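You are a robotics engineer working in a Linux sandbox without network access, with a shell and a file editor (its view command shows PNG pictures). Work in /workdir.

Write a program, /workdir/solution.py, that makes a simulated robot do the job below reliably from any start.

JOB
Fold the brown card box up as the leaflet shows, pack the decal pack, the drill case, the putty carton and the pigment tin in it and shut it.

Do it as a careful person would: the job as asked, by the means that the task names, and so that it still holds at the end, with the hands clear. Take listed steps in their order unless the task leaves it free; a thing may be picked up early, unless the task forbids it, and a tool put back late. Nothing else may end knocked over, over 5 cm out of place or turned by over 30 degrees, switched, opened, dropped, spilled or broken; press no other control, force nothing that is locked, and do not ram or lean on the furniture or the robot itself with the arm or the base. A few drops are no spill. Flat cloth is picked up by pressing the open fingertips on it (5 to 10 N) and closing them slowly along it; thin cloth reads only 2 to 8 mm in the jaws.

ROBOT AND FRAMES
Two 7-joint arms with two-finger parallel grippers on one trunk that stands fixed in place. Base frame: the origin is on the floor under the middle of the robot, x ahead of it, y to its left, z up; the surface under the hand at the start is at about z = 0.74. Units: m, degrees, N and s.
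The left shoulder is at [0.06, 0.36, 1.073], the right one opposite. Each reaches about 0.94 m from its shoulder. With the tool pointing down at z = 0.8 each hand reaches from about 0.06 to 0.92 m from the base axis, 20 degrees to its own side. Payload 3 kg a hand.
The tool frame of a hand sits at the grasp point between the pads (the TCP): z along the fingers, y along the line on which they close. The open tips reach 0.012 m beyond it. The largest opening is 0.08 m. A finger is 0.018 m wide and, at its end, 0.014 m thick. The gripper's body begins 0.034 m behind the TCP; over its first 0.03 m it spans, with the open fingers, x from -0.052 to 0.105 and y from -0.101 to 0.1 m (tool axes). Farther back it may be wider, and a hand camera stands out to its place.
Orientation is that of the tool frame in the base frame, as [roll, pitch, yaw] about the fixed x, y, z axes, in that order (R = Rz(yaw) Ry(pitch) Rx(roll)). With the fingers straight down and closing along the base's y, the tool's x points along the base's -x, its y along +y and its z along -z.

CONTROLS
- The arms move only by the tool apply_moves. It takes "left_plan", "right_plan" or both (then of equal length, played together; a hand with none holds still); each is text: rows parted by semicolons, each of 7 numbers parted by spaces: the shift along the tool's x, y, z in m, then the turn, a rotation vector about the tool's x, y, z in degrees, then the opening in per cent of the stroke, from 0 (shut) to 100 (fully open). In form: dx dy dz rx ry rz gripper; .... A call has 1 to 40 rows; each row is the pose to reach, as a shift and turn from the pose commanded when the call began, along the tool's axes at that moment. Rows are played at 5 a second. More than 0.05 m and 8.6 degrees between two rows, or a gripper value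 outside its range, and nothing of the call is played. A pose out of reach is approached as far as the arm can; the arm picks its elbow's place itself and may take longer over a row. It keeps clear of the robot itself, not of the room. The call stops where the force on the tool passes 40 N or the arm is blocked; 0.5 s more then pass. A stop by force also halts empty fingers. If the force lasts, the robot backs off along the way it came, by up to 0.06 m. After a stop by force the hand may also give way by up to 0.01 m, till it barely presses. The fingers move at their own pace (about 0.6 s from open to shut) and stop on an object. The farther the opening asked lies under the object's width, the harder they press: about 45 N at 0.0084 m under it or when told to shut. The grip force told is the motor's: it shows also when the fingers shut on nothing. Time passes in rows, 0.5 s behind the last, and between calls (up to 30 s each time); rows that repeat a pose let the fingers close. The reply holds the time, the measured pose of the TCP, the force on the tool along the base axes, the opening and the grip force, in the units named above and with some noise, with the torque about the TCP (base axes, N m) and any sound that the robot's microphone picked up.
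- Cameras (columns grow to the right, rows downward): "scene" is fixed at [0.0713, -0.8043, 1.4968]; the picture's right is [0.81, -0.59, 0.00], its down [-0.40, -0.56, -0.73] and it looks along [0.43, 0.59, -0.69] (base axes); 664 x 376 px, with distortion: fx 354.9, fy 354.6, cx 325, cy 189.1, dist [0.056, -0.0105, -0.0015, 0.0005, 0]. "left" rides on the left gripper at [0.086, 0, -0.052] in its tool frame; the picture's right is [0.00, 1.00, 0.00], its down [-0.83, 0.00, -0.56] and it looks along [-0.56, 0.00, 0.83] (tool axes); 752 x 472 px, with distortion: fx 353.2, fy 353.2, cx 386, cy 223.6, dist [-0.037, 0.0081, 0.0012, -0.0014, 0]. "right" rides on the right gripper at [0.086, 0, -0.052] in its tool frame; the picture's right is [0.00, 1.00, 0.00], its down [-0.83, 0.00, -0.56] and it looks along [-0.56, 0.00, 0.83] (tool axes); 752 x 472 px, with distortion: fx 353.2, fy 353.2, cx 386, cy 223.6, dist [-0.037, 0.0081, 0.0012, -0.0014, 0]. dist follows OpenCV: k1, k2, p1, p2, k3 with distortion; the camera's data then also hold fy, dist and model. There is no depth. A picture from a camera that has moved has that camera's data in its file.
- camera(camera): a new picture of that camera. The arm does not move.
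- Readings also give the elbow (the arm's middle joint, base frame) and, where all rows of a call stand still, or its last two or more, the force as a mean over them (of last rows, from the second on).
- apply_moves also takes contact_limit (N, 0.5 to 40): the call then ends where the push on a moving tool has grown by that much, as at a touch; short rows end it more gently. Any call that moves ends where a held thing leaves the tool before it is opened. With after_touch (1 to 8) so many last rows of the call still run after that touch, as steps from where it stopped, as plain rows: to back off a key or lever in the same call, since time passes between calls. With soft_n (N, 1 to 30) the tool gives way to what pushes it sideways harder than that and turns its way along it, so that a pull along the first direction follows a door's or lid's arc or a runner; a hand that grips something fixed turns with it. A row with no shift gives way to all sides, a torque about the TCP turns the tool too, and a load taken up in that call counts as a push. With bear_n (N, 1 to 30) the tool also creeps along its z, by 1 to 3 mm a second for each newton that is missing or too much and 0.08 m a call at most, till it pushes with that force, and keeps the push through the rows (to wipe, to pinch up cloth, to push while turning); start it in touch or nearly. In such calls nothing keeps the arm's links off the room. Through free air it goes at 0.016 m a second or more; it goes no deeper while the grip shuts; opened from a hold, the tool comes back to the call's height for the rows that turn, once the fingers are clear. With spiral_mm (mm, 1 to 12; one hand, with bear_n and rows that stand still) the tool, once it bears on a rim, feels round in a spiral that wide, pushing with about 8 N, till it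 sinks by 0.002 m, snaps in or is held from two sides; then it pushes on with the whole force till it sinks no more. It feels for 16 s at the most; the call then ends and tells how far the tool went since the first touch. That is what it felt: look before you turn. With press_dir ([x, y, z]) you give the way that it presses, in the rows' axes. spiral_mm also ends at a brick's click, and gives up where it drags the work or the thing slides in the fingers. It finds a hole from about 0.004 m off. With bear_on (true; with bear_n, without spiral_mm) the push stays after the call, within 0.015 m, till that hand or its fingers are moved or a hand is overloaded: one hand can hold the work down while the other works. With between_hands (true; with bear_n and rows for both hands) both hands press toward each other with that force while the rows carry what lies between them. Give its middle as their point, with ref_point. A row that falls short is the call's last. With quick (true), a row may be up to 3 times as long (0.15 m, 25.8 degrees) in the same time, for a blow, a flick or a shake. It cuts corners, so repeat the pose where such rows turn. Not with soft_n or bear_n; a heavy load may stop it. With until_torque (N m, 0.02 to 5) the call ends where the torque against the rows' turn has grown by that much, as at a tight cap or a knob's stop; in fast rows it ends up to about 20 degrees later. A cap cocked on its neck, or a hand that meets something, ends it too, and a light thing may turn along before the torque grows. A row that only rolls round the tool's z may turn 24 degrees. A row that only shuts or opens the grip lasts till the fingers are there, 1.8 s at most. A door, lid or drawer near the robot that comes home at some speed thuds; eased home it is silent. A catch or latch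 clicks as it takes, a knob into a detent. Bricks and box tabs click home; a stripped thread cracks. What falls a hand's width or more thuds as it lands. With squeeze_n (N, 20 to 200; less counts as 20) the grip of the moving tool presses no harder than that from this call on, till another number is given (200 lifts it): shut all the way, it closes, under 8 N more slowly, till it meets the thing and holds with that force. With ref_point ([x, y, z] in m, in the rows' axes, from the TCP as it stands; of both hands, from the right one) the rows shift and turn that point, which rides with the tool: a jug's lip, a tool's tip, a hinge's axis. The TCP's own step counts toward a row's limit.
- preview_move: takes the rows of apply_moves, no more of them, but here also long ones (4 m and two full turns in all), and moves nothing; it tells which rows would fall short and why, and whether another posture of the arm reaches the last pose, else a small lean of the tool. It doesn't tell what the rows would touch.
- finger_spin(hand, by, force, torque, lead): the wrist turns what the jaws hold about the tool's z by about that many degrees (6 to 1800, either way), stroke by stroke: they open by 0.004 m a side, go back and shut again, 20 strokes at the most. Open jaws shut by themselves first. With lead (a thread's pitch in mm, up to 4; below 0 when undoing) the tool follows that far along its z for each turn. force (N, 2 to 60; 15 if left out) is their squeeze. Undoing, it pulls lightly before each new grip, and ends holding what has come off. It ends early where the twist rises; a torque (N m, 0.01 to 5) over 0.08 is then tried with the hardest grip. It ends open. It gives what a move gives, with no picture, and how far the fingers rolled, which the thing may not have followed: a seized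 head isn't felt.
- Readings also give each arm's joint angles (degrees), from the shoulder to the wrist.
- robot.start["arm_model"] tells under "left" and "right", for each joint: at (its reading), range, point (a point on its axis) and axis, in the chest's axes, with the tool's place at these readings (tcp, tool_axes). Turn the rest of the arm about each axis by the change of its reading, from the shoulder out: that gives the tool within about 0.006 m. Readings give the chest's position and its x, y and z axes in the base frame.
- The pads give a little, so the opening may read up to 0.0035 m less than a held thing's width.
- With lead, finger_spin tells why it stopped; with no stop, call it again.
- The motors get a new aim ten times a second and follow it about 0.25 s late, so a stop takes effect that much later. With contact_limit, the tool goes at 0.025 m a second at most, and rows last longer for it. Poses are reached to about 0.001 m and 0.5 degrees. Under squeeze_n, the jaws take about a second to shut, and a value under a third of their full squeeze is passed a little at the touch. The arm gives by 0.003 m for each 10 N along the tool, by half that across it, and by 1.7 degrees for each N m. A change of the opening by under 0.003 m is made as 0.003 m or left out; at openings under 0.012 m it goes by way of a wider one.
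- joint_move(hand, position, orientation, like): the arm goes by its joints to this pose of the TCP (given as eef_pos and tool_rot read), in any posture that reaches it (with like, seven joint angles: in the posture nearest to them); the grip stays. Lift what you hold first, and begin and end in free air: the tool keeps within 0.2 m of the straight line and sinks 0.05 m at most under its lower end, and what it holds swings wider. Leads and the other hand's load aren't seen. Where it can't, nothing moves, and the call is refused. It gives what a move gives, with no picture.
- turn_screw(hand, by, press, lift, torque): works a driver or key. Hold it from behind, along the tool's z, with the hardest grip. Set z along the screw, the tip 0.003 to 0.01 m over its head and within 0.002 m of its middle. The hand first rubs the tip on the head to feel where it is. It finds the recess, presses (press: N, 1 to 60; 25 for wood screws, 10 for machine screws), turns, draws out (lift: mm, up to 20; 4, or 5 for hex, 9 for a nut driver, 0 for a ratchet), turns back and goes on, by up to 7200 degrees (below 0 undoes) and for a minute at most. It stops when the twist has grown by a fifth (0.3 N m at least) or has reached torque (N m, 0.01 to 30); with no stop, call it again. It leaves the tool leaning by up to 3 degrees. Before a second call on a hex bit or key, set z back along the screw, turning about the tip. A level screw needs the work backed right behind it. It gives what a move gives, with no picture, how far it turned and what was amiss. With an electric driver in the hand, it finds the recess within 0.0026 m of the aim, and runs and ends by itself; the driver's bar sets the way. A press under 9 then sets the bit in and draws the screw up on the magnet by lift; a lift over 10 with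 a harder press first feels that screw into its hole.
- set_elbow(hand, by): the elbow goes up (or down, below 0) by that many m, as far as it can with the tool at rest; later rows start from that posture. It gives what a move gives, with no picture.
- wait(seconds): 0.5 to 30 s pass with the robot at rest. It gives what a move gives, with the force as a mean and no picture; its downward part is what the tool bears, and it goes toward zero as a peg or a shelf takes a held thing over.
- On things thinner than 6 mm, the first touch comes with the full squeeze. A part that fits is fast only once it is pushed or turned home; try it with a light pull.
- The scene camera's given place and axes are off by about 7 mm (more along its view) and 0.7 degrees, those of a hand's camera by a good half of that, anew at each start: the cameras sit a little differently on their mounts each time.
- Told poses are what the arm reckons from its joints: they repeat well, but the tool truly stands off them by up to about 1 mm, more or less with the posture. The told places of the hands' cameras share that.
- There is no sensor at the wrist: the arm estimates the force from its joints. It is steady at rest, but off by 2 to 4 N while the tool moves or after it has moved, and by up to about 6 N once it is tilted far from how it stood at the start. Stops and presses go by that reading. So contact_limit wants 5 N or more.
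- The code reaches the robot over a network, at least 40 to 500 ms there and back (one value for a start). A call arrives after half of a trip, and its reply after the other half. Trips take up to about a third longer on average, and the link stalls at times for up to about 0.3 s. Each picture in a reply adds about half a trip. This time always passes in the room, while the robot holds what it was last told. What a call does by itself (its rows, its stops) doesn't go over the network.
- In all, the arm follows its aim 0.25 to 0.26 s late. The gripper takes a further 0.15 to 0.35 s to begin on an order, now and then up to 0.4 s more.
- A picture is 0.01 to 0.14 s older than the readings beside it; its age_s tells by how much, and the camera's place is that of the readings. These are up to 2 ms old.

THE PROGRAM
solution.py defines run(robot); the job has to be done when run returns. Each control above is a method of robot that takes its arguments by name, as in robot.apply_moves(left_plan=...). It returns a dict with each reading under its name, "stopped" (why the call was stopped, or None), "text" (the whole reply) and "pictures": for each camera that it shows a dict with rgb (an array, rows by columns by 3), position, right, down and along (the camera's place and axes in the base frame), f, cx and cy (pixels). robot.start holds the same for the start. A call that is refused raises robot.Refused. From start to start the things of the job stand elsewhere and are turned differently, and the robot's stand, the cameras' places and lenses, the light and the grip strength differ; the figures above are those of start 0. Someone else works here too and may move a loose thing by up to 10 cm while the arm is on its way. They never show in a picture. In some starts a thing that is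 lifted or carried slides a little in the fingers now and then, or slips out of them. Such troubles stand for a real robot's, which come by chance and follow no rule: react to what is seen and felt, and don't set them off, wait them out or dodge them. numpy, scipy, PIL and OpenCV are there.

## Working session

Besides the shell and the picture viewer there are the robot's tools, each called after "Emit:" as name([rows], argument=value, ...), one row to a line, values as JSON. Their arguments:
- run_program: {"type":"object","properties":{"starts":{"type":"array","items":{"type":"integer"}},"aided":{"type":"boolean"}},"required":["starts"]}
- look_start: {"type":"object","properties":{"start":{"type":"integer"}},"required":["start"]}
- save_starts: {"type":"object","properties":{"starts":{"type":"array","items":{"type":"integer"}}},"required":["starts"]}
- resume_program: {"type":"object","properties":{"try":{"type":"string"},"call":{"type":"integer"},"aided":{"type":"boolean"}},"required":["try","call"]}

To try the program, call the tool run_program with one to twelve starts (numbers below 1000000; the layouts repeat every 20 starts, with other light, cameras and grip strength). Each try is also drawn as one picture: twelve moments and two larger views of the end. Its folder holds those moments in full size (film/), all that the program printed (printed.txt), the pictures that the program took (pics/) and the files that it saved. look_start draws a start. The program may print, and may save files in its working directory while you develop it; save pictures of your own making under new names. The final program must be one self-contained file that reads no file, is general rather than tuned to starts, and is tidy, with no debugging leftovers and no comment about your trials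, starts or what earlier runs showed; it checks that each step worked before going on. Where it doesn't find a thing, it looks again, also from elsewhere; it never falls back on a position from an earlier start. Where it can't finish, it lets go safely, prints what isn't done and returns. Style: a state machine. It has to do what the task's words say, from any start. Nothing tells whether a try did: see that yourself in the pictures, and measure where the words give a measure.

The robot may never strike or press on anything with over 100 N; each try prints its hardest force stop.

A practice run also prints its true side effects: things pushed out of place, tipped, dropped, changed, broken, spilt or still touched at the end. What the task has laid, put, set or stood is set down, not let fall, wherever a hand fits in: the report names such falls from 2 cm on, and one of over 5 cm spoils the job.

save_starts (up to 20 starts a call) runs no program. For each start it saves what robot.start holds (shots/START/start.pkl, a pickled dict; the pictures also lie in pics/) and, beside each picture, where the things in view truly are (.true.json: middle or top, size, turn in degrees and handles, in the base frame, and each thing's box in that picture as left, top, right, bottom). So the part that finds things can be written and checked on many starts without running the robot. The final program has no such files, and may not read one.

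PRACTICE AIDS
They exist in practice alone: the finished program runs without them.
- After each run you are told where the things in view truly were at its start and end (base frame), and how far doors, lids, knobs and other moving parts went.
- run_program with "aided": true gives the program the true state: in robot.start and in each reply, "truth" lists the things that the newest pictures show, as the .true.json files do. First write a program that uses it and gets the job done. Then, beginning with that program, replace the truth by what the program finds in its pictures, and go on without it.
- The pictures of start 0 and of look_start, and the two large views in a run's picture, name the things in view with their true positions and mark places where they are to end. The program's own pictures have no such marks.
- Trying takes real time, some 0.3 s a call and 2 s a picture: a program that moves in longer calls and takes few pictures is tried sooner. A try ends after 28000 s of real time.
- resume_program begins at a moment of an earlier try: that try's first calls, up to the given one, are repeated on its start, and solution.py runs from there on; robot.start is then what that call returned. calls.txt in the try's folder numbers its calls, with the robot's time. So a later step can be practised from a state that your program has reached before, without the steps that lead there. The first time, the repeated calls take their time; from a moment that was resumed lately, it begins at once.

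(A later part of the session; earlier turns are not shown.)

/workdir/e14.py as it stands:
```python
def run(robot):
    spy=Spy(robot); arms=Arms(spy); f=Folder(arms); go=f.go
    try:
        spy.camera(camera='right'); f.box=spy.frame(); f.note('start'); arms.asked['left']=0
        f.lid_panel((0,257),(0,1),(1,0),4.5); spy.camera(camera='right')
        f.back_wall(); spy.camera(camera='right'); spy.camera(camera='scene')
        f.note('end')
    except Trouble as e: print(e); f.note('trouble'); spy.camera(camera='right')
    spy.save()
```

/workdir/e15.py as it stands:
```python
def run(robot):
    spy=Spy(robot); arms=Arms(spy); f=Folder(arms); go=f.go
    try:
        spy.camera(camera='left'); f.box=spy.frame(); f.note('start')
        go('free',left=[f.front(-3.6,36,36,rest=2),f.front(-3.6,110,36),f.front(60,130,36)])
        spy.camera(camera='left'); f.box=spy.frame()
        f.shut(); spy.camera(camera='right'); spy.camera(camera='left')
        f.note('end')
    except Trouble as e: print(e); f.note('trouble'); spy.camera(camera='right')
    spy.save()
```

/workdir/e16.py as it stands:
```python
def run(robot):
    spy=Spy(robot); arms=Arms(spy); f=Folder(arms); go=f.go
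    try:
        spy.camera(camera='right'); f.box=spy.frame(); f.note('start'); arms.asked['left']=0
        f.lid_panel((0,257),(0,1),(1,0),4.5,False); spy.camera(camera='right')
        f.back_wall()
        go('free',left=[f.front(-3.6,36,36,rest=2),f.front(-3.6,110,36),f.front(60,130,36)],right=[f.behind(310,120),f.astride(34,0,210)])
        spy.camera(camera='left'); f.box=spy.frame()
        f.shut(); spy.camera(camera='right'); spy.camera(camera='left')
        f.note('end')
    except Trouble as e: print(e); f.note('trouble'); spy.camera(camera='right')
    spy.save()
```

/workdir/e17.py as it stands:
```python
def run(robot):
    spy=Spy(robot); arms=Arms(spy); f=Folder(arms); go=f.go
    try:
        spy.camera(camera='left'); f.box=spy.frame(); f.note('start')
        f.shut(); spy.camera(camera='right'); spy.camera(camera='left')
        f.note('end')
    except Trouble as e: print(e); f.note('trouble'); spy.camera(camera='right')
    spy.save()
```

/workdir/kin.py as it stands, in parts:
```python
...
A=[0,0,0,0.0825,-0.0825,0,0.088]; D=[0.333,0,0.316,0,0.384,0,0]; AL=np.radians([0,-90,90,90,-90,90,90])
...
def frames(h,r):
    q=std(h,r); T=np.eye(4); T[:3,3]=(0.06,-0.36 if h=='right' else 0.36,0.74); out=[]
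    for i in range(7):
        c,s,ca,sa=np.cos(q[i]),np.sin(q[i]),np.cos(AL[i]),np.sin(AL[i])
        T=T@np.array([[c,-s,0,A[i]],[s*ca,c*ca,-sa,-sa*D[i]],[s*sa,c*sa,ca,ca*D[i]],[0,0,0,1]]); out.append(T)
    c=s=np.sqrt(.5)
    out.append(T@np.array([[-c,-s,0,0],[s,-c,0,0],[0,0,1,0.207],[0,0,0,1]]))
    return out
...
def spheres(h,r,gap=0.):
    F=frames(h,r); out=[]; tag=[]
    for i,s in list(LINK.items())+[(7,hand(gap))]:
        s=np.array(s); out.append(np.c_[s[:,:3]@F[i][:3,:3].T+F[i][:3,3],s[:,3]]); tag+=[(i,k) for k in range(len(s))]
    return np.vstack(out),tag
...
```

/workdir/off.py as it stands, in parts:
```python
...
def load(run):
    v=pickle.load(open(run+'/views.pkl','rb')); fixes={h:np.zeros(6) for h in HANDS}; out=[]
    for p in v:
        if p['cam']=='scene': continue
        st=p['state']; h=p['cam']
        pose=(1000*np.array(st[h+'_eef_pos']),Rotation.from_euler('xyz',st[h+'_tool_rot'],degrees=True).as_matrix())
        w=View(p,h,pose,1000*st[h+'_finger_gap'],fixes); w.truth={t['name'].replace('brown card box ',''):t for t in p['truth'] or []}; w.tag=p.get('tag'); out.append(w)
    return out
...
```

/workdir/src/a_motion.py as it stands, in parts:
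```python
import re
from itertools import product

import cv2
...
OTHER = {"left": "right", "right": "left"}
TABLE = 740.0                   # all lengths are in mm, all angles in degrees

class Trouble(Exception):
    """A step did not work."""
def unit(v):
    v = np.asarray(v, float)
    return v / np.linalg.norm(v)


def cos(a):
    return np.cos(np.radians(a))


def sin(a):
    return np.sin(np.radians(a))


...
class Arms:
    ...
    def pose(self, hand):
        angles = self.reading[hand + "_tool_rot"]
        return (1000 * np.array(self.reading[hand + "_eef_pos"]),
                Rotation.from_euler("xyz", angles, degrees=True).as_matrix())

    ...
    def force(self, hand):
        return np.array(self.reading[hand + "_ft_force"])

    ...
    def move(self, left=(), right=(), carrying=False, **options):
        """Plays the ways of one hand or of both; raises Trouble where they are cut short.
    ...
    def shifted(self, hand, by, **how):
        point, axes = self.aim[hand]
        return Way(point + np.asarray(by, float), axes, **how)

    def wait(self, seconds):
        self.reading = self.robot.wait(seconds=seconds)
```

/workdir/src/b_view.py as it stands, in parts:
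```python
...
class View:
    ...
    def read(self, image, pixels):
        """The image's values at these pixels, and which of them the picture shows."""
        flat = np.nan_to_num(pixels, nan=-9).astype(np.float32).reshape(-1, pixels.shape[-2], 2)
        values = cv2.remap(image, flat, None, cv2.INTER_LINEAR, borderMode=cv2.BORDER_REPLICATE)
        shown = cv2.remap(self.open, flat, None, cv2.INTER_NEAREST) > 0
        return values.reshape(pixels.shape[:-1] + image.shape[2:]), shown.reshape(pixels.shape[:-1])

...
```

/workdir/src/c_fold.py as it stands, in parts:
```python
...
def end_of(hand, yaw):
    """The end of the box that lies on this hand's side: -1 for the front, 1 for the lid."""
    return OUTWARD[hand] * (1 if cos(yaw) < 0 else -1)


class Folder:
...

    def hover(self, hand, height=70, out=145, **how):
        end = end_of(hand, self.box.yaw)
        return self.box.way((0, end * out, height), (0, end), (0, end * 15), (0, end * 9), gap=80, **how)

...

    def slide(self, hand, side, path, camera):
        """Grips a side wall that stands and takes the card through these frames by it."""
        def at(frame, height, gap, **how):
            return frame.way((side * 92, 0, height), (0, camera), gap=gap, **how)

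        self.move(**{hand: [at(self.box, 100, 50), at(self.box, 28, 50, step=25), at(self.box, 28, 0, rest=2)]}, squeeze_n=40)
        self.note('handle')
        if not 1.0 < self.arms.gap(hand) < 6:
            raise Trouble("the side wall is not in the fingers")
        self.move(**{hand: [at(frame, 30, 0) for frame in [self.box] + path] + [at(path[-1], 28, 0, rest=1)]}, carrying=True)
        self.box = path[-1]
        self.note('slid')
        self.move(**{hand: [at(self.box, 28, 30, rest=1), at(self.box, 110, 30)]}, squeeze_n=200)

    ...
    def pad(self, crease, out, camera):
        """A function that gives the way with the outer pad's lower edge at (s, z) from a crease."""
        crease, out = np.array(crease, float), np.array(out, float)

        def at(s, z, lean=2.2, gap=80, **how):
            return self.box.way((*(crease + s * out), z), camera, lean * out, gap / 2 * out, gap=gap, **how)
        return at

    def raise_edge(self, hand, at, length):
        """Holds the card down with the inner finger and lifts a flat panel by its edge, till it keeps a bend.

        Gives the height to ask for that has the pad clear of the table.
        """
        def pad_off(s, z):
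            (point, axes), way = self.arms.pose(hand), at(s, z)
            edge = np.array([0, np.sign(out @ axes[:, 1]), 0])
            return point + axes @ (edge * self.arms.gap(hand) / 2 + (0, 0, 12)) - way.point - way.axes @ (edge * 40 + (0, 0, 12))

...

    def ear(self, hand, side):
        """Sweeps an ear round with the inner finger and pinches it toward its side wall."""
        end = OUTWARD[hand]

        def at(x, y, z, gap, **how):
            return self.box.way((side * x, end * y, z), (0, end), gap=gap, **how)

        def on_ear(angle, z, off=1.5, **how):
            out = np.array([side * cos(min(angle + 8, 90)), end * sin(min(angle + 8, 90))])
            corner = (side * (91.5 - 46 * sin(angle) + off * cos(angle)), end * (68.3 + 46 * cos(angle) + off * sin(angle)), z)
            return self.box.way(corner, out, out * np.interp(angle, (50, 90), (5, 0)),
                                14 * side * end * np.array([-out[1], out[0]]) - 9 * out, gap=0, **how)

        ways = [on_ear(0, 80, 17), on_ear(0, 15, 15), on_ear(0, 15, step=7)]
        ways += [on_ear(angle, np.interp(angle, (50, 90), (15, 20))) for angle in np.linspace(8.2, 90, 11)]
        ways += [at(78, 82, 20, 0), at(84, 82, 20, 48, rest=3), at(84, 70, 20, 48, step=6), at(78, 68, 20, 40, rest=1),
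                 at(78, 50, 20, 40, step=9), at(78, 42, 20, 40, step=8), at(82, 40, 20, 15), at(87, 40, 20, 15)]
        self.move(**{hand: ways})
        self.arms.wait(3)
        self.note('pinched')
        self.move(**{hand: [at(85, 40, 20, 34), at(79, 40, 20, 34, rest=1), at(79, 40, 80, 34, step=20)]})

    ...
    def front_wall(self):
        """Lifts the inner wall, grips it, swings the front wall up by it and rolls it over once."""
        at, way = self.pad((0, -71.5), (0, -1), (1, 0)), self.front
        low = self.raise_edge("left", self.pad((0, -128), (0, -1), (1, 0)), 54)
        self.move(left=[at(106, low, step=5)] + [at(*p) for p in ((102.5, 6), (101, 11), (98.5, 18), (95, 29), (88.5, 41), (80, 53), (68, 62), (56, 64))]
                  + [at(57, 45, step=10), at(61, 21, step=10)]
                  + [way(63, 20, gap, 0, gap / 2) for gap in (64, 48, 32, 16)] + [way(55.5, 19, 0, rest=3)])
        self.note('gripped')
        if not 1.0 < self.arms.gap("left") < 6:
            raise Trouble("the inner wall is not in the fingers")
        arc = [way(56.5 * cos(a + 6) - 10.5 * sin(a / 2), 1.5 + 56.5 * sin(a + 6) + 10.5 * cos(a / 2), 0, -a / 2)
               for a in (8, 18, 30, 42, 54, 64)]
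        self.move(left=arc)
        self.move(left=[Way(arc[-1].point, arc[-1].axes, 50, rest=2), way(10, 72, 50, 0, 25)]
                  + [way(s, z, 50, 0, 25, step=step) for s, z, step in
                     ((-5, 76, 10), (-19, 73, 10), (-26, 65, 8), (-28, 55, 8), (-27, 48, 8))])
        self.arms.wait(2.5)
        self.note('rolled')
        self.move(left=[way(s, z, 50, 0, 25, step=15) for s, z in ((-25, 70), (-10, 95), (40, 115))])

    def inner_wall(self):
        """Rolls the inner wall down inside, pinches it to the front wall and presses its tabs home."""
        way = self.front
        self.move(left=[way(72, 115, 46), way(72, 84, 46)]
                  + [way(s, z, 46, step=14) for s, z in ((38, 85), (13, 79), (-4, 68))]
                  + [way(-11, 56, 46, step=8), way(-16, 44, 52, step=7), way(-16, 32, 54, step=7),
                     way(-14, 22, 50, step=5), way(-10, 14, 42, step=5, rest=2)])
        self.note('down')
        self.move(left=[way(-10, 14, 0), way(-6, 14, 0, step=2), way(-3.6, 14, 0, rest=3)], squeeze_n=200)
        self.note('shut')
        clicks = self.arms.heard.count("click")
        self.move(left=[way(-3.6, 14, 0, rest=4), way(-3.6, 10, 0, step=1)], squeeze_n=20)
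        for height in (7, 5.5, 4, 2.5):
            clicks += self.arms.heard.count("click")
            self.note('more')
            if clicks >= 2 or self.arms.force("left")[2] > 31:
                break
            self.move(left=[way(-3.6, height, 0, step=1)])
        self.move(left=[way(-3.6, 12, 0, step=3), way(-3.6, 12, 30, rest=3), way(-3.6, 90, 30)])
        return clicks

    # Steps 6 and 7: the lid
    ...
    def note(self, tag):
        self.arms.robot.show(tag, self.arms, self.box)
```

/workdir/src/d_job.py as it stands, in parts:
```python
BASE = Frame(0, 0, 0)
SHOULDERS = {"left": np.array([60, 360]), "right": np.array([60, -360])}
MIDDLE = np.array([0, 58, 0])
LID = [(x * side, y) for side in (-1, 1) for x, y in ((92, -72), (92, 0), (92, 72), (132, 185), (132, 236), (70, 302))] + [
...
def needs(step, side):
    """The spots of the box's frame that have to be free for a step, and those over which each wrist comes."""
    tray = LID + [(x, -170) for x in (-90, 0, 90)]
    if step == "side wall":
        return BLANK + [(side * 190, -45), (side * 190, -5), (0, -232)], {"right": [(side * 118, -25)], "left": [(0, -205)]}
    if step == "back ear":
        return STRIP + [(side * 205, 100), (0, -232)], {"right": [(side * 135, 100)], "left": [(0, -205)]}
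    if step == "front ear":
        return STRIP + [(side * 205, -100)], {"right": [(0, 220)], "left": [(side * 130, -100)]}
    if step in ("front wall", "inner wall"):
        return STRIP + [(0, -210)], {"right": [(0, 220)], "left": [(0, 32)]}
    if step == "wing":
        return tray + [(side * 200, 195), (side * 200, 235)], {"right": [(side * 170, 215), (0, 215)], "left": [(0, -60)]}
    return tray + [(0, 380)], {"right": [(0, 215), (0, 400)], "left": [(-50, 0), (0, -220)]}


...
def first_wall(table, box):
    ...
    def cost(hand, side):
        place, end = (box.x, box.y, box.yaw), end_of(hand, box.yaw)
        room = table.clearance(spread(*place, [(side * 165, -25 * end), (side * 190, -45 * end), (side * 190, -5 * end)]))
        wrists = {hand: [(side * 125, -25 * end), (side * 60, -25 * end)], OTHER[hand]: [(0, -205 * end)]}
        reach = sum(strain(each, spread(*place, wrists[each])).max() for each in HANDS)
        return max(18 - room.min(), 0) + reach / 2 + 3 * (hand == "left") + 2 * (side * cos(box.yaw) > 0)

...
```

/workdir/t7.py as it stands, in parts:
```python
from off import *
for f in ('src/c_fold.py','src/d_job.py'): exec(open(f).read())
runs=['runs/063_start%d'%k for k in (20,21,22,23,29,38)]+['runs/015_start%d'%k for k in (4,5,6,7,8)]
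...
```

Emit:
run_program(starts=[21,38], aided=true)

```text
start 21: the program ran to its end; ended at 80 s after 51 calls; force stops 0; side effects: none; picture: runs/067_start21/film.png
truly, at the start (base frame, m): brown card box middle [0.464, -0.259, 0.741], turned -153.0 degrees; decal pack middle [0.507, 0.065, 0.756], turned -101.0 degrees; brown card box inside top [0.465, -0.261, 0.743], turned -153.0 degrees; drill case middle [0.439, 0.033, 0.756], turned -92.0 degrees; putty carton middle [0.574, 0.047, 0.757], turned -94.0 degrees; pigment tin middle [0.392, 0.105, 0.757], turned -97.0 degrees; brown card box left back ear middle [0.613, -0.294, 0.741], turned to 0.0 degrees (shut 90.0, open 0.0); brown card box back wall middle [0.508, -0.347, 0.741], turned to -0.0 degrees (shut 90.0, open 0.0); brown card box left lid wing middle [0.646, -0.385, 0.741], turned to 0.0 degrees (shut 90.0, open 0.0); box leaflet middle [0.791, -0.256, 0.873], turned -83.0 degrees; brown card box lid middle [0.549, -0.43, 0.741], turned to 0.0 degrees (shut 90.0, open 0.0); brown card box left side middle [0.57, -0.206, 0.741], turned to -0.0 degrees (shut 90.0, open 0.0); brown card box lid flap middle [0.589, -0.509, 0.741], turned to 0.0 degrees (shut 90.0, open 0.0); brown card box right back ear middle [0.402, -0.399, 0.741], turned to 0.0 degrees (shut 90.0, open 0.0); brown card box right lid wing middle [0.455, -0.481, 0.741], turned to 0.0 degrees (shut 90.0, open 0.0); supplies board middle [0.482, 0.058, 0.744], turned -97.0 degrees
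truly, at the end (base frame, m): brown card box middle [0.464, -0.262, 0.742], turned -153.0 degrees; decal pack middle [0.507, 0.065, 0.756], turned -101.0 degrees; brown card box inside top [0.465, -0.263, 0.743], turned -153.0 degrees; drill case middle [0.439, 0.033, 0.756], turned -92.0 degrees; putty carton middle [0.574, 0.047, 0.757], turned -94.0 degrees; pigment tin middle [0.392, 0.105, 0.757], turned -97.0 degrees; brown card box left side middle [0.57, -0.208, 0.742], turned to 0.0 degrees (shut 90.0, open 0.0); brown card box front wall middle [0.42, -0.174, 0.742], turned to 0.0 degrees (shut 90.0, open 0.0); brown card box back wall middle [0.509, -0.349, 0.742], turned to -0.0 degrees (shut 90.0, open 0.0); brown card box left front ear middle [0.526, -0.121, 0.742], turned to 0.0 degrees (shut 90.0, open 0.0); brown card box left back ear middle [0.614, -0.296, 0.742], turned to 0.0 degrees (shut 90.0, open 0.0); brown card box wall top middle [0.407, -0.147, 0.742], turned to -0.1 degrees (shut 90.0, open 0.0); brown card box right side middle [0.359, -0.315, 0.742], turned to 0.0 degrees (shut 90.0, open 0.0); brown card box inner wall middle [0.393, -0.121, 0.742], turned to 0.2 degrees (shut 90.0, open 0.0); brown card box right front ear middle [0.315, -0.228, 0.742], turned to 0.0 degrees (shut 90.0, open 0.0); brown card box right back ear middle [0.403, -0.402, 0.742], turned to 0.1 degrees (shut 90.0, open 0.0)
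truly, parts that move: brown card box left back ear turns from 90 (shut) to 0 (open) degrees: 0 at the start, 0 to 0 on the way, 0 at the end; brown card box back wall turns from 90 (shut) to 0 (open) degrees: -0 at the start, -0 to -0 on the way, -0 at the end; brown card box left lid wing turns from 90 (shut) to 0 (open) degrees: 0 at the start, 0 to 0.1 on the way, 0.1 at the end; brown card box lid turns from 90 (shut) to 0 (open) degrees: 0 at the start, 0 to 0 on the way, -0 at the end; brown card box left side turns from 90 (shut) to 0 (open) degrees: -0 at the start, -0 to -0 on the way, 0 at the end; brown card box lid flap turns from 90 (shut) to 0 (open) degrees: 0 at the start, 0 to 0.1 on the way, 0.1 at the end; brown card box right back ear turns from 90 (shut) to 0 (open) degrees: 0 at the start, 0 to 0.1 on the way, 0.1 at the end; brown card box right lid wing turns from 90 (shut) to 0 (open) degrees: 0 at the start, 0 to 0.1 on the way, 0.1 at the end

start 38: the program ran to its end; ended at 46 s after 28 calls; force stops 0; side effects: none; picture: runs/067_start38/film.png
truly, at the start (base frame, m): brown card box middle [0.689, -0.217, 0.741], turned 145.0 degrees; decal pack middle [0.635, 0.142, 0.756], turned 171.0 degrees; brown card box inside top [0.688, -0.218, 0.743], turned 145.0 degrees; drill case middle [0.6, 0.209, 0.756], turned -180.0 degrees; putty carton middle [0.619, 0.075, 0.757], turned 178.0 degrees; pigment tin middle [0.67, 0.259, 0.757], turned 175.0 degrees; supplies board middle [0.627, 0.167, 0.744], turned 175.0 degrees; brown card box right back ear middle [0.537, -0.229, 0.741], turned to 0.0 degrees (shut 90.0, open 0.0); brown card box right side middle [0.593, -0.149, 0.741], turned to 0.0 degrees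 (shut 90.0, open 0.0); brown card box back wall middle [0.633, -0.297, 0.741], turned to -0.0 degrees (shut 90.0, open 0.0); brown card box right lid wing middle [0.49, -0.314, 0.741], turned to 0.0 degrees (shut 90.0, open 0.0); brown card box right front ear middle [0.649, -0.069, 0.741], turned to -0.0 degrees (shut 90.0, open 0.0); brown card box lid middle [0.579, -0.373, 0.741], turned to -0.0 degrees (shut 90.0, open 0.0); brown card box front wall middle [0.746, -0.137, 0.741], turned to -0.0 degrees (shut 90.0, open 0.0); brown card box wall top middle [0.763, -0.112, 0.741], turned to -0.0 degrees (shut 90.0, open 0.0); brown card box left back ear middle [0.73, -0.365, 0.741], turned to 0.0 degrees (shut 90.0, open 0.0)
truly, at the end (base frame, m): brown card box middle [0.69, -0.217, 0.742], turned 145.0 degrees; decal pack middle [0.635, 0.142, 0.756], turned 171.0 degrees; brown card box inside top [0.689, -0.218, 0.743], turned 145.0 degrees; drill case middle [0.6, 0.209, 0.756], turned -180.0 degrees; putty carton middle [0.619, 0.075, 0.757], turned 178.0 degrees; pigment tin middle [0.67, 0.259, 0.757], turned 175.0 degrees; brown card box wall top middle [0.764, -0.112, 0.742], turned to -0.0 degrees (shut 90.0, open 0.0); brown card box inner wall middle [0.781, -0.088, 0.742], turned to -0.0 degrees (shut 90.0, open 0.0); brown card box front wall middle [0.747, -0.137, 0.742], turned to 0.0 degrees (shut 90.0, open 0.0); brown card box right front ear middle [0.65, -0.069, 0.742], turned to 0.0 degrees (shut 90.0, open 0.0); brown card box right side middle [0.593, -0.149, 0.742], turned to 0.0 degrees (shut 90.0, open 0.0); brown card box left front ear middle [0.843, -0.205, 0.742], turned to 0.0 degrees (shut 90.0, open 0.0); brown card box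 left side middle [0.786, -0.285, 0.742], turned to 0.0 degrees (shut 90.0, open 0.0); brown card box back wall middle [0.633, -0.297, 0.741], turned to -0.0 degrees (shut 90.0, open 0.0); brown card box right back ear middle [0.537, -0.229, 0.742], turned to 0.1 degrees (shut 90.0, open 0.0); supplies board middle [0.627, 0.167, 0.744], turned 175.0 degrees
truly, parts that move: brown card box right back ear turns from 90 (shut) to 0 (open) degrees: 0 at the start, 0 to 0.1 on the way, 0.1 at the end; brown card box right side turns from 90 (shut) to 0 (open) degrees: 0 at the start, 0 to 0 on the way, 0 at the end; brown card box back wall turns from 90 (shut) to 0 (open) degrees: -0 at the start, -0 to -0 on the way, -0 at the end; brown card box right lid wing turns from 90 (shut) to 0 (open) degrees: 0 at the start, 0 to 0.1 on the way, 0.1 at the end; brown card box right front ear turns from 90 (shut) to 0 (open) degrees: -0 at the start, -0 to -0 on the way, 0 at the end; brown card box lid turns from 90 (shut) to 0 (open) degrees: -0 at the start, -0 to -0 on the way, 0 at the end; brown card box front wall turns from 90 (shut) to 0 (open) degrees: -0 at the start, -0 to -0 on the way, 0 at the end; brown card box wall top turns from 90 (shut) to 0 (open) degrees: -0 at the start, -0 to -0 on the way, -0 at the end
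a move ended early (out of reach)
```

```bash
cd /workdir; cat > t9.py <<'EOF'
import pickle,numpy as np,kin
from scipy.spatial.transform import Rotation as Rot
np.set_printoptions(precision=1,suppress=True,linewidth=200)
X=[];Y=[];info=[]
def jac(h,q):
    F=kin.frames(h,q); T=F[-1]; Z=np.array([f[:3,2] for f in F[:7]]); O=np.array([f[:3,3] for f in F[:7]])
    return np.vstack([np.cross(Z,T[:3,3]-O).T,Z.T]),T[:3,:3]
for s in (21,38):
    data,model=pickle.load(open(f'runs/067_start{s}/ident.pkl','rb'))
    for d in data:
        e=np.r_[d['pose'][0]-d['aim'][0],Rot.from_matrix(d['pose'][1]@d['aim'][1].T).as_rotvec(degrees=True)]
        if d['tag']=='free': e0,F0,T0=e,d['F'],d['T']; print(s,d['hand'],d['aim'][0],'e0',e0,F0)
        else: print('   %-5s'%d['tag'],e-e0,d['F']-F0,(d['T']-T0).round(2)*10) if s==38 or d['tag'] in('z','xx','tilt') else 0
        if d['tag'] in('free','up'): continue
        J,R=jac(d['hand'],d['q']); W=np.r_[d['F']-F0,d['T']-T0]; tau=J.T@W
        sc=np.r_[1000,1000,1000,57.3,57.3,57.3]
        cols=[J[:,i]*tau[i]*sc for i in range(7)]
        X.append(np.array(cols).T); Y.append(e-e0)
X=np.array(X);Y=np.array(Y)
from scipy.optimize import nnls
w=np.r_[1,1,1,2,2,2]
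c,_=nnls((X*w[:,None]).reshape(-1,7),(Y*w).ravel()); print(1/np.maximum(c,1e-6)); print('rms',np.sqrt(((X@c-Y)**2).mean(0)).round(2),np.sqrt((Y**2).mean(0)).round(2))
EOF
python t9.py
```

```text
21 right [ 553.3 -437.9  759. ] e0 [-0.3 -0.2 -0.1  0.   0.1  0.2] [-2.  -0.5  2.5]
   z     [ 0.1  0.2  7.  -0.  -0.1 -0. ] [-6.4  1.6 13.2] [-1.2  1.2  0.3]
   xx    [ 2.8  1.5  7.1 -0.1 -0.2 -0. ] [ 0.5  4.4 11.2] [-1.6  1.9 -0.3]
   tilt  [ 1.8  0.2  7.4 -0.4  0.7 -0. ] [-1.2  2.2 12.3] [-3.3  7.7 -0.3]
21 right [ 410.3 -285.8  759. ] e0 [-0.6  0.1 -0.1 -0.   0.   0.2] [ 0.1 -1.4  0.3]
   z     [ 0.2 -0.3  7.  -0.1 -0.  -0. ] [-7.1  1.9 20.4] [-4.3 -0.6  0. ]
   xx    [ 2.9  1.   7.1 -0.1 -0.  -0. ] [-0.5  5.5 18.3] [-4.8  0.3 -0.4]
   tilt  [ 1.3  0.3  7.1 -0.7  1.  -0. ] [-2.3  3.3 21.2] [-6.7  6.  -0.2]
21 left [ 408.1 -147.2  759. ] e0 [-0.1 -0.6  0.6 -0.3  0.1  0.1] [0.1 0.8 1.1]
   z     [ 0.3 -0.1  5.9  0.2 -0.1  0. ] [-3.6  4.4 13.3] [ 0.9 -0.4 -0.2]
   xx    [ 2.8  0.5  5.9  0.1 -0.2  0.1] [ 1.   5.2 12.6] [ 0.5 -0.4 -0.6]
   tilt  [ 1.3 -1.2  6.3 -0.2  0.7  0.1] [-0.6  2.5 12.1] [-3.6  7.  -0.2]
21 left [ 499.8 -241.1  759. ] e0 [ 0.2 -0.3  0.3  0.  -0.1  0.2] [1.2 1.3 1.7]
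   z     [ 0.7 -1.   6.1 -0.1  0.  -0.1] [-0.4  3.4 10.3] [2.  1.4 0.8]
   xx    [ 2.  -0.8  5.9 -0.2 -0.  -0.1] [1.9 2.8 9.6] [ 1.9  2.2 -0.6]
   tilt  [ 0.2 -1.3  6.7 -0.6  0.6 -0.2] [0.1 0.8 8.8] [ 1.4  6.  -0.9]
38 right [ 573.8 -380.5  759. ] e0 [-0.6 -0.2 -0.3 -0.1 -0.1  0.2] [ 0.1 -0.9 -0.2]
   z0    [0.1 0.1 3.5 0.1 0.1 0. ] [-2.9  0.3  8.6] [-1.1  1.2 -1.1]
   z     [0.1 0.1 7.4 0.1 0.1 0. ] [-6.9  0.3 18.1] [-1.   1.7 -1.1]
   x     [ 1.3 -0.8  7.4  0.1  0.  -0. ] [-4.5 -1.  17.5] [-0.8  2.1 -0.9]
   xx    [ 2.6 -1.6  7.4  0.1 -0.1 -0. ] [ 0.2 -3.7 16.1] [-0.6  2.4 -0.5]
   0     [ 0.9 -0.5  7.4  0.1  0.  -0. ] [-4.5 -1.  17.6] [-1.   2.  -0.7]
   y     [ 2.1  1.1  7.4  0.2 -0.  -0. ] [-1.   2.6 16.5] [-0.4  2.1 -1.5]
   -y    [ 0.4 -1.7  7.4  0.1  0.1 -0.1] [-6.5 -3.9 18. ] [-1.1  1.8 -0.7]
   tilt  [ 1.8 -0.1  7.7  0.6  0.8 -0. ] [-2.  -1.5 17.9] [ 3.3  7.1 -0.7]
   -tilt [ 1.5 -0.2  7.4 -0.5 -1.1 -0.2] [-3.6  1.6 16.4] [-3.9 -3.1 -0.7]
   up    [ 0.  -0.1 -0.2  0.3  0.2 -0.3] [1.1 1.7 0.7] [-0.8  0.3  0.1]
38 right [ 640.1 -182.5  759. ] e0 [-0.1 -0.1 -0.3  0.2  0.1 -0.1] [ 1.8 -0.1  0.2]
   z0    [ 0.2 -0.1  3.5 -0.1 -0.2 -0.1] [-3.2 -0.7  6.2] [-0.8 -0.8 -1.4]
   z     [ 0.6  0.   7.5 -0.  -0.2 -0.1] [-5.9 -0.7 14.7] [-0.7 -0.2 -1.7]
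   x     [ 1.8 -0.9  7.5  0.  -0.3 -0.1] [-1.8 -2.5 13.9] [-0.3  0.2 -1.2]
   xx    [ 3.1 -1.7  7.5  0.  -0.3 -0.1] [ 0.4 -3.2 13.2] [-0.4  0.2 -0.9]
   0     [ 1.4 -0.6  7.5  0.  -0.3 -0.1] [-1.8 -2.4 13.7] [-0.4  0.2 -1.1]
   y     [ 2.6  1.1  7.5  0.2 -0.4 -0.1] [ 2.2  1.1 12.2] [ 0.   0.  -1.4]
   -y    [ 0.9 -1.3  7.6 -0.1 -0.2 -0.1] [-4.7 -5.  14.6] [-0.4  0.3 -1.6]
   tilt  [2.1 0.3 8.  0.5 0.3 0.1] [-0.3 -2.9 14.2] [ 3.5  5.3 -0.5]
   -tilt [ 2.1  0.8  7.7 -0.7 -1.2 -0. ] [-1.1 -0.4 10.8] [-3.7 -4.4 -3.6]
   up    [-0.1 -0.5 -0.4 -0.2  0.1 -0. ] [-0.1  1.5 -1.2] [-0.9  0.8 -2.3]
[  14455.2     676.9    1040.6 1000000.  1000000.  1000000.      209.2]
rms [1.5 1.  2.2 0.3 0.6 0.1] [1.5 1.1 6.6 0.3 0.5 0.1]
```

```bash
cd /workdir; tail -n +50 kin.py; cat > t10.py <<'EOF'
import pickle,numpy as np,kin,glob
np.set_printoptions(precision=0,suppress=True,linewidth=200)
for run in ('066_start21','065_start23','066_start38'):
    st=pickle.load(open(f'runs/{run}/views.pkl','rb'))[-1]['state']
    (A,ta),(B,tb)=[kin.spheres(h,np.array(st[h+'_joint angles']),st[h+'_finger_gap']) for h in('left','right')]
    d=np.linalg.norm(A[:,None,:3]-B[None,:,:3],axis=2)-A[:,3,None]-B[None,:,3]
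    best={}
    for i,a in enumerate(ta):
        for j,b in enumerate(tb): best[a[0],b[0]]=min(best.get((a[0],b[0]),9),d[i,j])
    print(run,[(k,round(v*1000)) for k,v in sorted(best.items(),key=lambda kv:kv[1])[:5]],np.array(st['left_joint angles']),np.array(st['right_joint angles']))
EOF
python t10.py; grep -l "meet the other" runs/*/log.txt runs/*/printed.txt | head -20
```

```text
      6:seg((0,0,.05),(0,0,.075),.044,2)}
def hand(gap=0.):
    s=[]
    for z in(-.054,-.075,-.093): s+=seg((0,-.081,z),(0,.081,z),.021,10)
    s+=[(-.038,0,-.056,.017),(-.038,0,-.068,.017),(.091,0,-.063,.019)]+seg((.03,0,-.09),(.075,0,-.072),.008,4)
    s+=[(0,-.07,-.135,.022),(0,-.05,-.14,.024),(0,.07,-.115,.012)]
    for q in(-1,1): s+=[(0,q*(gap/2+.007),.004,.009),(0,q*(gap/2+.011),-.008,.009),(0,q*(gap/2+.016),-.022,.011)]
    return s
def spheres(h,r,gap=0.):
    F=frames(h,r); out=[]; tag=[]
    for i,s in list(LINK.items())+[(7,hand(gap))]:
        s=np.array(s); out.append(np.c_[s[:,:3]@F[i][:3,:3].T+F[i][:3,3],s[:,3]]); tag+=[(i,k) for k in range(len(s))]
    return np.vstack(out),tag
def clearance(rl,rr,gl=0,gr=0):
    a,ta=spheres('left',rl,gl); b,tb=spheres('right',rr,gr)
    d=np.linalg.norm(a[:,None,:3]-b[None,:,:3],axis=2)-a[:,3,None]-b[None,:,3]
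    i,j=np.unravel_index(d.argmin(),d.shape); return d[i,j],ta[i],tb[j]
066_start21 [((7, 4), 9), ((6, 4), 51), ((7, 7), 53), ((7, 6), 57), ((5, 4), 65)] [ 33.  19.  21. 127. -11.  21.  -1.] [ -32.   -1.   50.  167.    8.   12. -106.]
065_start23 [((7, 7), 65), ((5, 4), 75), ((6, 7), 87), ((7, 4), 91), ((7, 6), 94)] [ 29.  47.  22. 107. -12.  20. -45.] [-103.  -10.  143.  168.   66.    5. -106.]
066_start38 [((6, 4), 19), ((5, 4), 22), ((7, 4), 48), ((7, 7), 58), ((7, 6), 79)] [ 26.  72.  38.  50. -40.  68. -74.] [-10.  34.  13. 128.  27.  11. -81.]
runs/057_start23/log.txt
runs/065_start23/log.txt
runs/066_start21/log.txt
runs/066_start38/log.txt
runs/004_start0/printed.txt
```

```bash
cd /workdir; ls runs/066_start38/film | head -20; python -c "
from PIL import Image
im=Image.open('runs/066_start38/film.png'); print(im.size)"
```

```text
00_0s.png
01_12s.png
02_12s.png
03_18s.png
04_24s.png
05_24s.png
06_31s.png
07_31s.png
08_36s.png
09_44s.png
10_44s.png
11_48s.png
(1280, 1000)
```

```bash
cd /workdir; grep -n "def front_wall" -A22 old_c_fold.py | cut -c1-190; grep -n "def raise_edge" -A22 old_c_fold.py | cut -c1-190; ls runs | tail -32 | tr '\n' ' '; grep -n "def " e14.py e15.py e16.py e17.py | head -40
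```

```text
112:    def front_wall(self):
113-        cam = lambda *c: [self.arms.robot.camera(camera=k) for k in c]
114-        at = self.pad((0, -71.5), (0, -1), (1, 0))
115-        self.meet_edge("left", at, 110.5, above=90)
116-        self.go('lift', left=[at(*p) for p in ((101.7, 3), (101, 9), (99.7, 17), (97, 26), (92.5, 36))])
117-        self.go('retake', left=[at(115, 34, step=15), at(115, 4, step=15), at(114, 1.2, step=1.5), at(103, 1.2, step=6)])
118-        self.go('rise', left=[at(*p) for p in ((101.5, 8), (99, 18), (95, 29), (88.5, 41), (80, 53), (68, 62), (56, 64))])
119-        self.go('down', left=[at(57, 45, step=10), at(61, 21, step=10)])
120-        self.go('grip', left=[self.front(63, 20, gap, 0, gap / 2) for gap in (64, 48, 32, 16)] + [self.front(55.5, 19, 0, rest=3)])
121-        arc = [self.front(56.5 * cos(a + 6) - 10.5 * sin(a / 2), 1.5 + 56.5 * sin(a + 6) + 10.5 * cos(a / 2), 0, -a / 2)
122-               for a in (8, 18, 30, 42, 54, 64)]
123-        self.go('arc', left=arc)
124-        self.go('open', left=[Way(arc[-1].point, arc[-1].axes, 50, rest=2), self.front(10, 72, 50, 0, 25)])
125-        self.go('up', left=[self.front(s, z, 50, 0, 25, step=10) for s, z in ((-5, 76), (-19, 73))])
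126-        self.go('roll', left=[self.front(s, z, 50, 0, 25, step=8) for s, z in ((-26, 65),)])
127-        self.go('roll', left=[self.front(s, z, 50, 0, 25, step=8) for s, z in ((-28, 55),)])
128-        self.go('roll', left=[self.front(s, z, 50, 0, 25, step=8) for s, z in ((-27, 48),)])
129-        self.arms.wait(2)
130-        self.go('off', left=[self.front(s, z, 50, 0, 25, step=15) for s, z in ((-25, 70), (-10, 95), (40, 115))])
131-
132-    def inner_wall(self):
133-        cam = lambda *c: [self.arms.robot.camera(camera=k) for k in c]
134-        way = self.front
054_start13 055_start20 055_start21 055_start22 055_start23 056_start2 056_start4 056_start5 056_start6 057_start20 057_start21 057_start23 058_start21 059_start21 060_start21 061_start21 062_start21 063_start20 063_start21 063_start22 063_start23 063_start29 063_start38 064_start22 065_start20 065_start21 065_start23 065_start38 066_start21 066_start38 067_start21 067_start38 e14.py:1:def run(robot):
e15.py:1:def run(robot):
e16.py:1:def run(robot):
e17.py:1:def run(robot):
```

```bash
cd /workdir; cp -r src src_066; python - <<'EOF'
import re
p='src/a_motion.py'; s=open(p).read()
s=s.replace('''TABLE = 740.0 ''','''SHOULDERS = {"left": np.array([60, 360]), "right": np.array([60, -360])}
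TABLE = 740.0 ''')
s=s.replace('''    def wait(self, seconds):''','''    def giving(self, hand, point):
        """How far the aim has to lie past a point for each newton of a push straight down on it."""
        back = SHOULDERS[hand] - point[:2]
        return np.r_[0.4 * unit(back), -1] * (0.27 + np.linalg.norm(back) / 2800)

    def wait(self, seconds):''')
s=s.replace('''import re
from itertools''','''import re
from collections import Counter
from itertools''')
open(p,'w').write(s)

p='src/c_fold.py'; s=open(p).read()
a=s.index('    def hover('); b=s.index('    def slide(')
s=s[:a]+'''    def watch(self, hand, out, x=0, height=190):
        """The way from which a hand's camera looks at the box from that hand's end."""
        end = end_of(hand, self.box.yaw)
        return self.box.way((x, end * out, height), (0, end), (0, -8 * end), gap=80, rest=1)

    def hold(self, hand, force=29):
        """Sets both open fingertips on the card and bears on it."""
        def at(height, push=0, **how):
            way = self.box.way((0, end * 168, height), (0, end), (0, end * 15), (0, end * 9), gap=80, **how)
            way.point += push * self.arms.giving(hand, way.point)
            return way

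        end, push = end_of(hand, self.box.yaw), force - 3
        self.move(**{hand: [at(70), at(22), at(6, step=8)]})
        idle = self.arms.force(hand)[2]
        self.move(**{hand: [at(2, step=1.4), at(3, push, step=3.2)]})
        for _ in range(3):
            missing = force - (self.arms.force(hand)[2] - idle)
            if abs(missing) < 4:
                return
            push += np.clip(missing, -10, 8)
            self.move(**{hand: [at(3, push, step=1.5)]})
        raise Trouble("the %s hand does not bear on the card" % hand)

    def let_go(self, hand):
        """The ways that take a hand off the card and up."""
        rise = TABLE + 90 - self.arms.aim[hand][0][2]
        return [self.arms.shifted(hand, (0, 0, 18), step=9), self.arms.shifted(hand, (0, 0, rise))] if rise > 18 else []

'''+s[b:]
a=s.index('    def raise_edge('); b=s.index('    def ear(')
s=s[:a]+'''    def pad_off(self, hand, at, s, z):
        """How far the outer pad's lower edge is outward of and above (s, z)."""
        (point, axes), way = self.arms.pose(hand), at(s, z)
        out = unit(at(s + 1, z).point - way.point)
        edge = np.array([0, np.sign(out @ axes[:, 1]), 0])
        off = point + axes @ (edge * self.arms.gap(hand) / 2 + (0, 0, 12)) - way.point - way.axes @ (edge * 40 + (0, 0, 12))
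        return off @ out, off[2]

    def feel_table(self, hand, at, s):
        """Touches the table with the outer pad. Gives the height to ask for that has the pad just clear of it."""
        self.move(**{hand: [at(s, 90), at(s, 16), at(s, 4, 3, step=6)]})
        lag = self.pad_off(hand, at, s, 4)[1]
        self.move(**{hand: [at(s, -2.8 - lag, 3, step=1.8)]})
        table = max(self.pad_off(hand, at, s, 0)[1], -0.8)
        self.note('lag %.1f table %.1f' % (lag, table))
        if table > 2.6:
            raise Trouble("the pad came down on something")
        self.move(**{hand: [at(s, table + 0.6 - lag)]})
        return table + 0.6 - lag

    def raise_edge(self, hand, at, clear):
        """Holds the floor down with the inner finger and lifts a flat side wall by its edge, till it keeps a bend.

        The jaws close step by step, which keeps the pad pressed on the edge.
        """
        def pressing(s, z, lean, gap, **how):
            way = at(s, clear + z, lean, gap, **how)
            way.point += push * self.arms.giving(hand, way.point)
            return way

        push, idle = 17, self.arms.force(hand)[2]
        self.move(**{hand: [at(54, clear, step=3.6), pressing(54, 0, 0.8, 80, step=2.8),
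                            pressing(48.5, 0, 0.8, 75, step=3, rest=1)]})
        edge = 53 + np.clip(self.pad_off(hand, at, 53, 0)[0] + 0.3, -3, 3)
        self.note('pressed pad %.1f %.1f' % self.pad_off(hand, at, 53, 0))
        push += np.clip(17 - self.arms.force(hand)[2] + idle, -5, 6)
        ways = [pressing(edge - 4.5, 0, 0.8, 75)]
        for k, angle in enumerate((2, 5, 8, 11, 14, 17, 20, 22.5, 25, 27.5, 30, 32)):
            height, gap = 53 * sin(angle), 75 - 3.4 * (k // 2)
            lean = 0.8 - np.degrees(np.arcsin(height / (gap + 14)))
            ways.append(pressing(edge - 53 * (1 - cos(angle)) - 4.5, height + angle / 20, lean, gap))
        self.move(**{hand: ways})
        self.note('raised back %.1f' % self.pad_off(hand, at, edge - 53 * (1 - cos(32)) - 4.5, 0)[0])
        self.move(**{hand: [at(43, height + 3, lean + 8, gap), at(51, height + 3, lean + 16, gap),
                            at(59, height - 4), at(59, clear + 1.2, step=14)]})
        self.note('loose')

    @staticmethod
    def swing(at, angle):
        """The way of a pad that has pushed a side wall up to this angle."""
        lean = np.interp(angle, (10, 23, 60, 125), (2.2, 5, 5, 14))
        if angle <= 90:
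            return at(53 * cos(angle) + 1.5 * sin(angle) - np.interp(angle, (25, 60), (5.5, 3)), min(53 * sin(angle) - 7, 40.5), lean)
        return at(39 * cos(angle) - 1.5 * sin(angle), 1.5 + 39 * sin(angle) + 2.5 * cos(angle), lean)

    # The leaflet's steps 2 to 5: the tray

    def side_wall(self, hand, side, angle):
        """Folds a side wall that stands at this angle far over, so that it springs back to upright."""
        at = self.pad((side * 91.5, 0), (side, 0), (0, end_of(hand, self.box.yaw)))
        if angle < 30:
            clear = self.feel_table(hand, at, 61)
            self.raise_edge(hand, at, clear)
            ways = [at(50, clear + 1.2, step=5)]
        else:
            ways = [at(62, 90), at(62, 17, step=20)]
        ways += [self.swing(at, a) for a in (16, 23, 32, 41, 50, 60, 70, 80, 90, 102, 114, 125) if angle < 30 or a > 30]
        self.move(**{hand: ways + [at(-29, 30, 14), at(-35, 23, 14), at(-38, 15, 14)]})
        self.arms.wait(4.5)
        self.note('held')
        self.move(**{hand: [at(-30, 30, 14), at(-12, 42, 12), at(16, 42, 6), at(16, 80)]})

'''+s[b:]
s=s.replace('''        low = self.raise_edge("left", self.pad((0, -128), (0, -1), (1, 0)), 54)
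        self.move(left=[at(106, low, step=5)] + [at(*p) for p in ((102.5, 6), (101, 11), (98.5, 18), (95, 29), (88.5, 41), (80, 53), (68, 62), (56, 64))]
''','''        clear = self.feel_table("left", at, 119)
        self.move(left=[at(103, clear, step=2.8)] + [at(s, clear + z) for s, z in ((102.5, 2.5), (101.7, 8), (100, 16), (97, 25), (92.5, 35))])
        self.note('lifted')
        self.move(left=[at(115, 34, step=15), at(115, 5, step=15), at(114, clear + 0.5, step=2.5), at(103, clear + 0.5, step=6)]
                  + [at(*p) for p in ((101.5, 8), (99, 18), (95, 29), (88.5, 41), (80, 53), (68, 62), (56, 64))]
''')
s=s.replace('''        self.move(left=[way(-3.6, 12, 0, step=3), way(-3.6, 12, 30, rest=3), way(-3.6, 90, 30)])
        return clicks
''','''        clicks += self.arms.heard.count("click")
        self.move(left=[way(-3.6, 12, 0, step=3), way(-3.6, 12, 30, rest=3), way(-3.6, 90, 30)], squeeze_n=200)
        return clicks
''')
s=s.replace('''        for height in (7, 5.5, 4, 2.5):
            clicks += self.arms.heard.count("click")
            self.note('more')
            if clicks >= 2 or self.arms.force("left")[2] > 31:
                break
            self.move(left=[way(-3.6, height, 0, step=1)])
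        clicks += self.arms.heard.count("click")
''','''        clicks += self.arms.heard.count("click")
        for height in (7, 5.5, 4, 2.5):
            self.note('more')
            if clicks >= 2 or self.arms.force("left")[2] > 31:
                break
            self.move(left=[way(-3.6, height, 0, step=1)])
            clicks += self.arms.heard.count("click")
''')
open(p,'w').write(s)

p='src/d_job.py'; s=open(p).read()
s=s.replace('''SHOULDERS = {"left": np.array([60, 360]), "right": np.array([60, -360])}
''','')
s=s.replace('''[(side * 190, -45), (side * 190, -5), (0, -232)], {"right": [(side * 118, -25)], "left": [(0, -205)]}''','''[(side * 190, -20), (side * 190, 20), (0, -255)], {"right": [(side * 122, 0)], "left": [(0, -225)]}''')
s=s.replace('''[(side * 205, 100), (0, -232)], {"right": [(side * 135, 100)], "left": [(0, -205)]}''','''[(side * 205, 100), (0, -255)], {"right": [(side * 135, 100)], "left": [(0, -225)]}''')
s=s.replace('''[(side * 165, -25 * end), (side * 190, -45 * end), (side * 190, -5 * end)]''','''[(side * 165, 0), (side * 190, -20), (side * 190, 20)]''')
s=s.replace('''[(side * 125, -25 * end), (side * 60, -25 * end)], OTHER[hand]: [(0, -205 * end)]''','''[(side * 125, 0), (side * 60, 0)], OTHER[hand]: [(0, -225 * end)]''')
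open('src/d_plan.py','w').write(s)
EOF
rm src/d_job.py; grep -n "click" -r runs/05*/printed.txt runs/04*/printed.txt 2>/dev/null | head -5 | cut -c1-250
```

```text
(no output)
```

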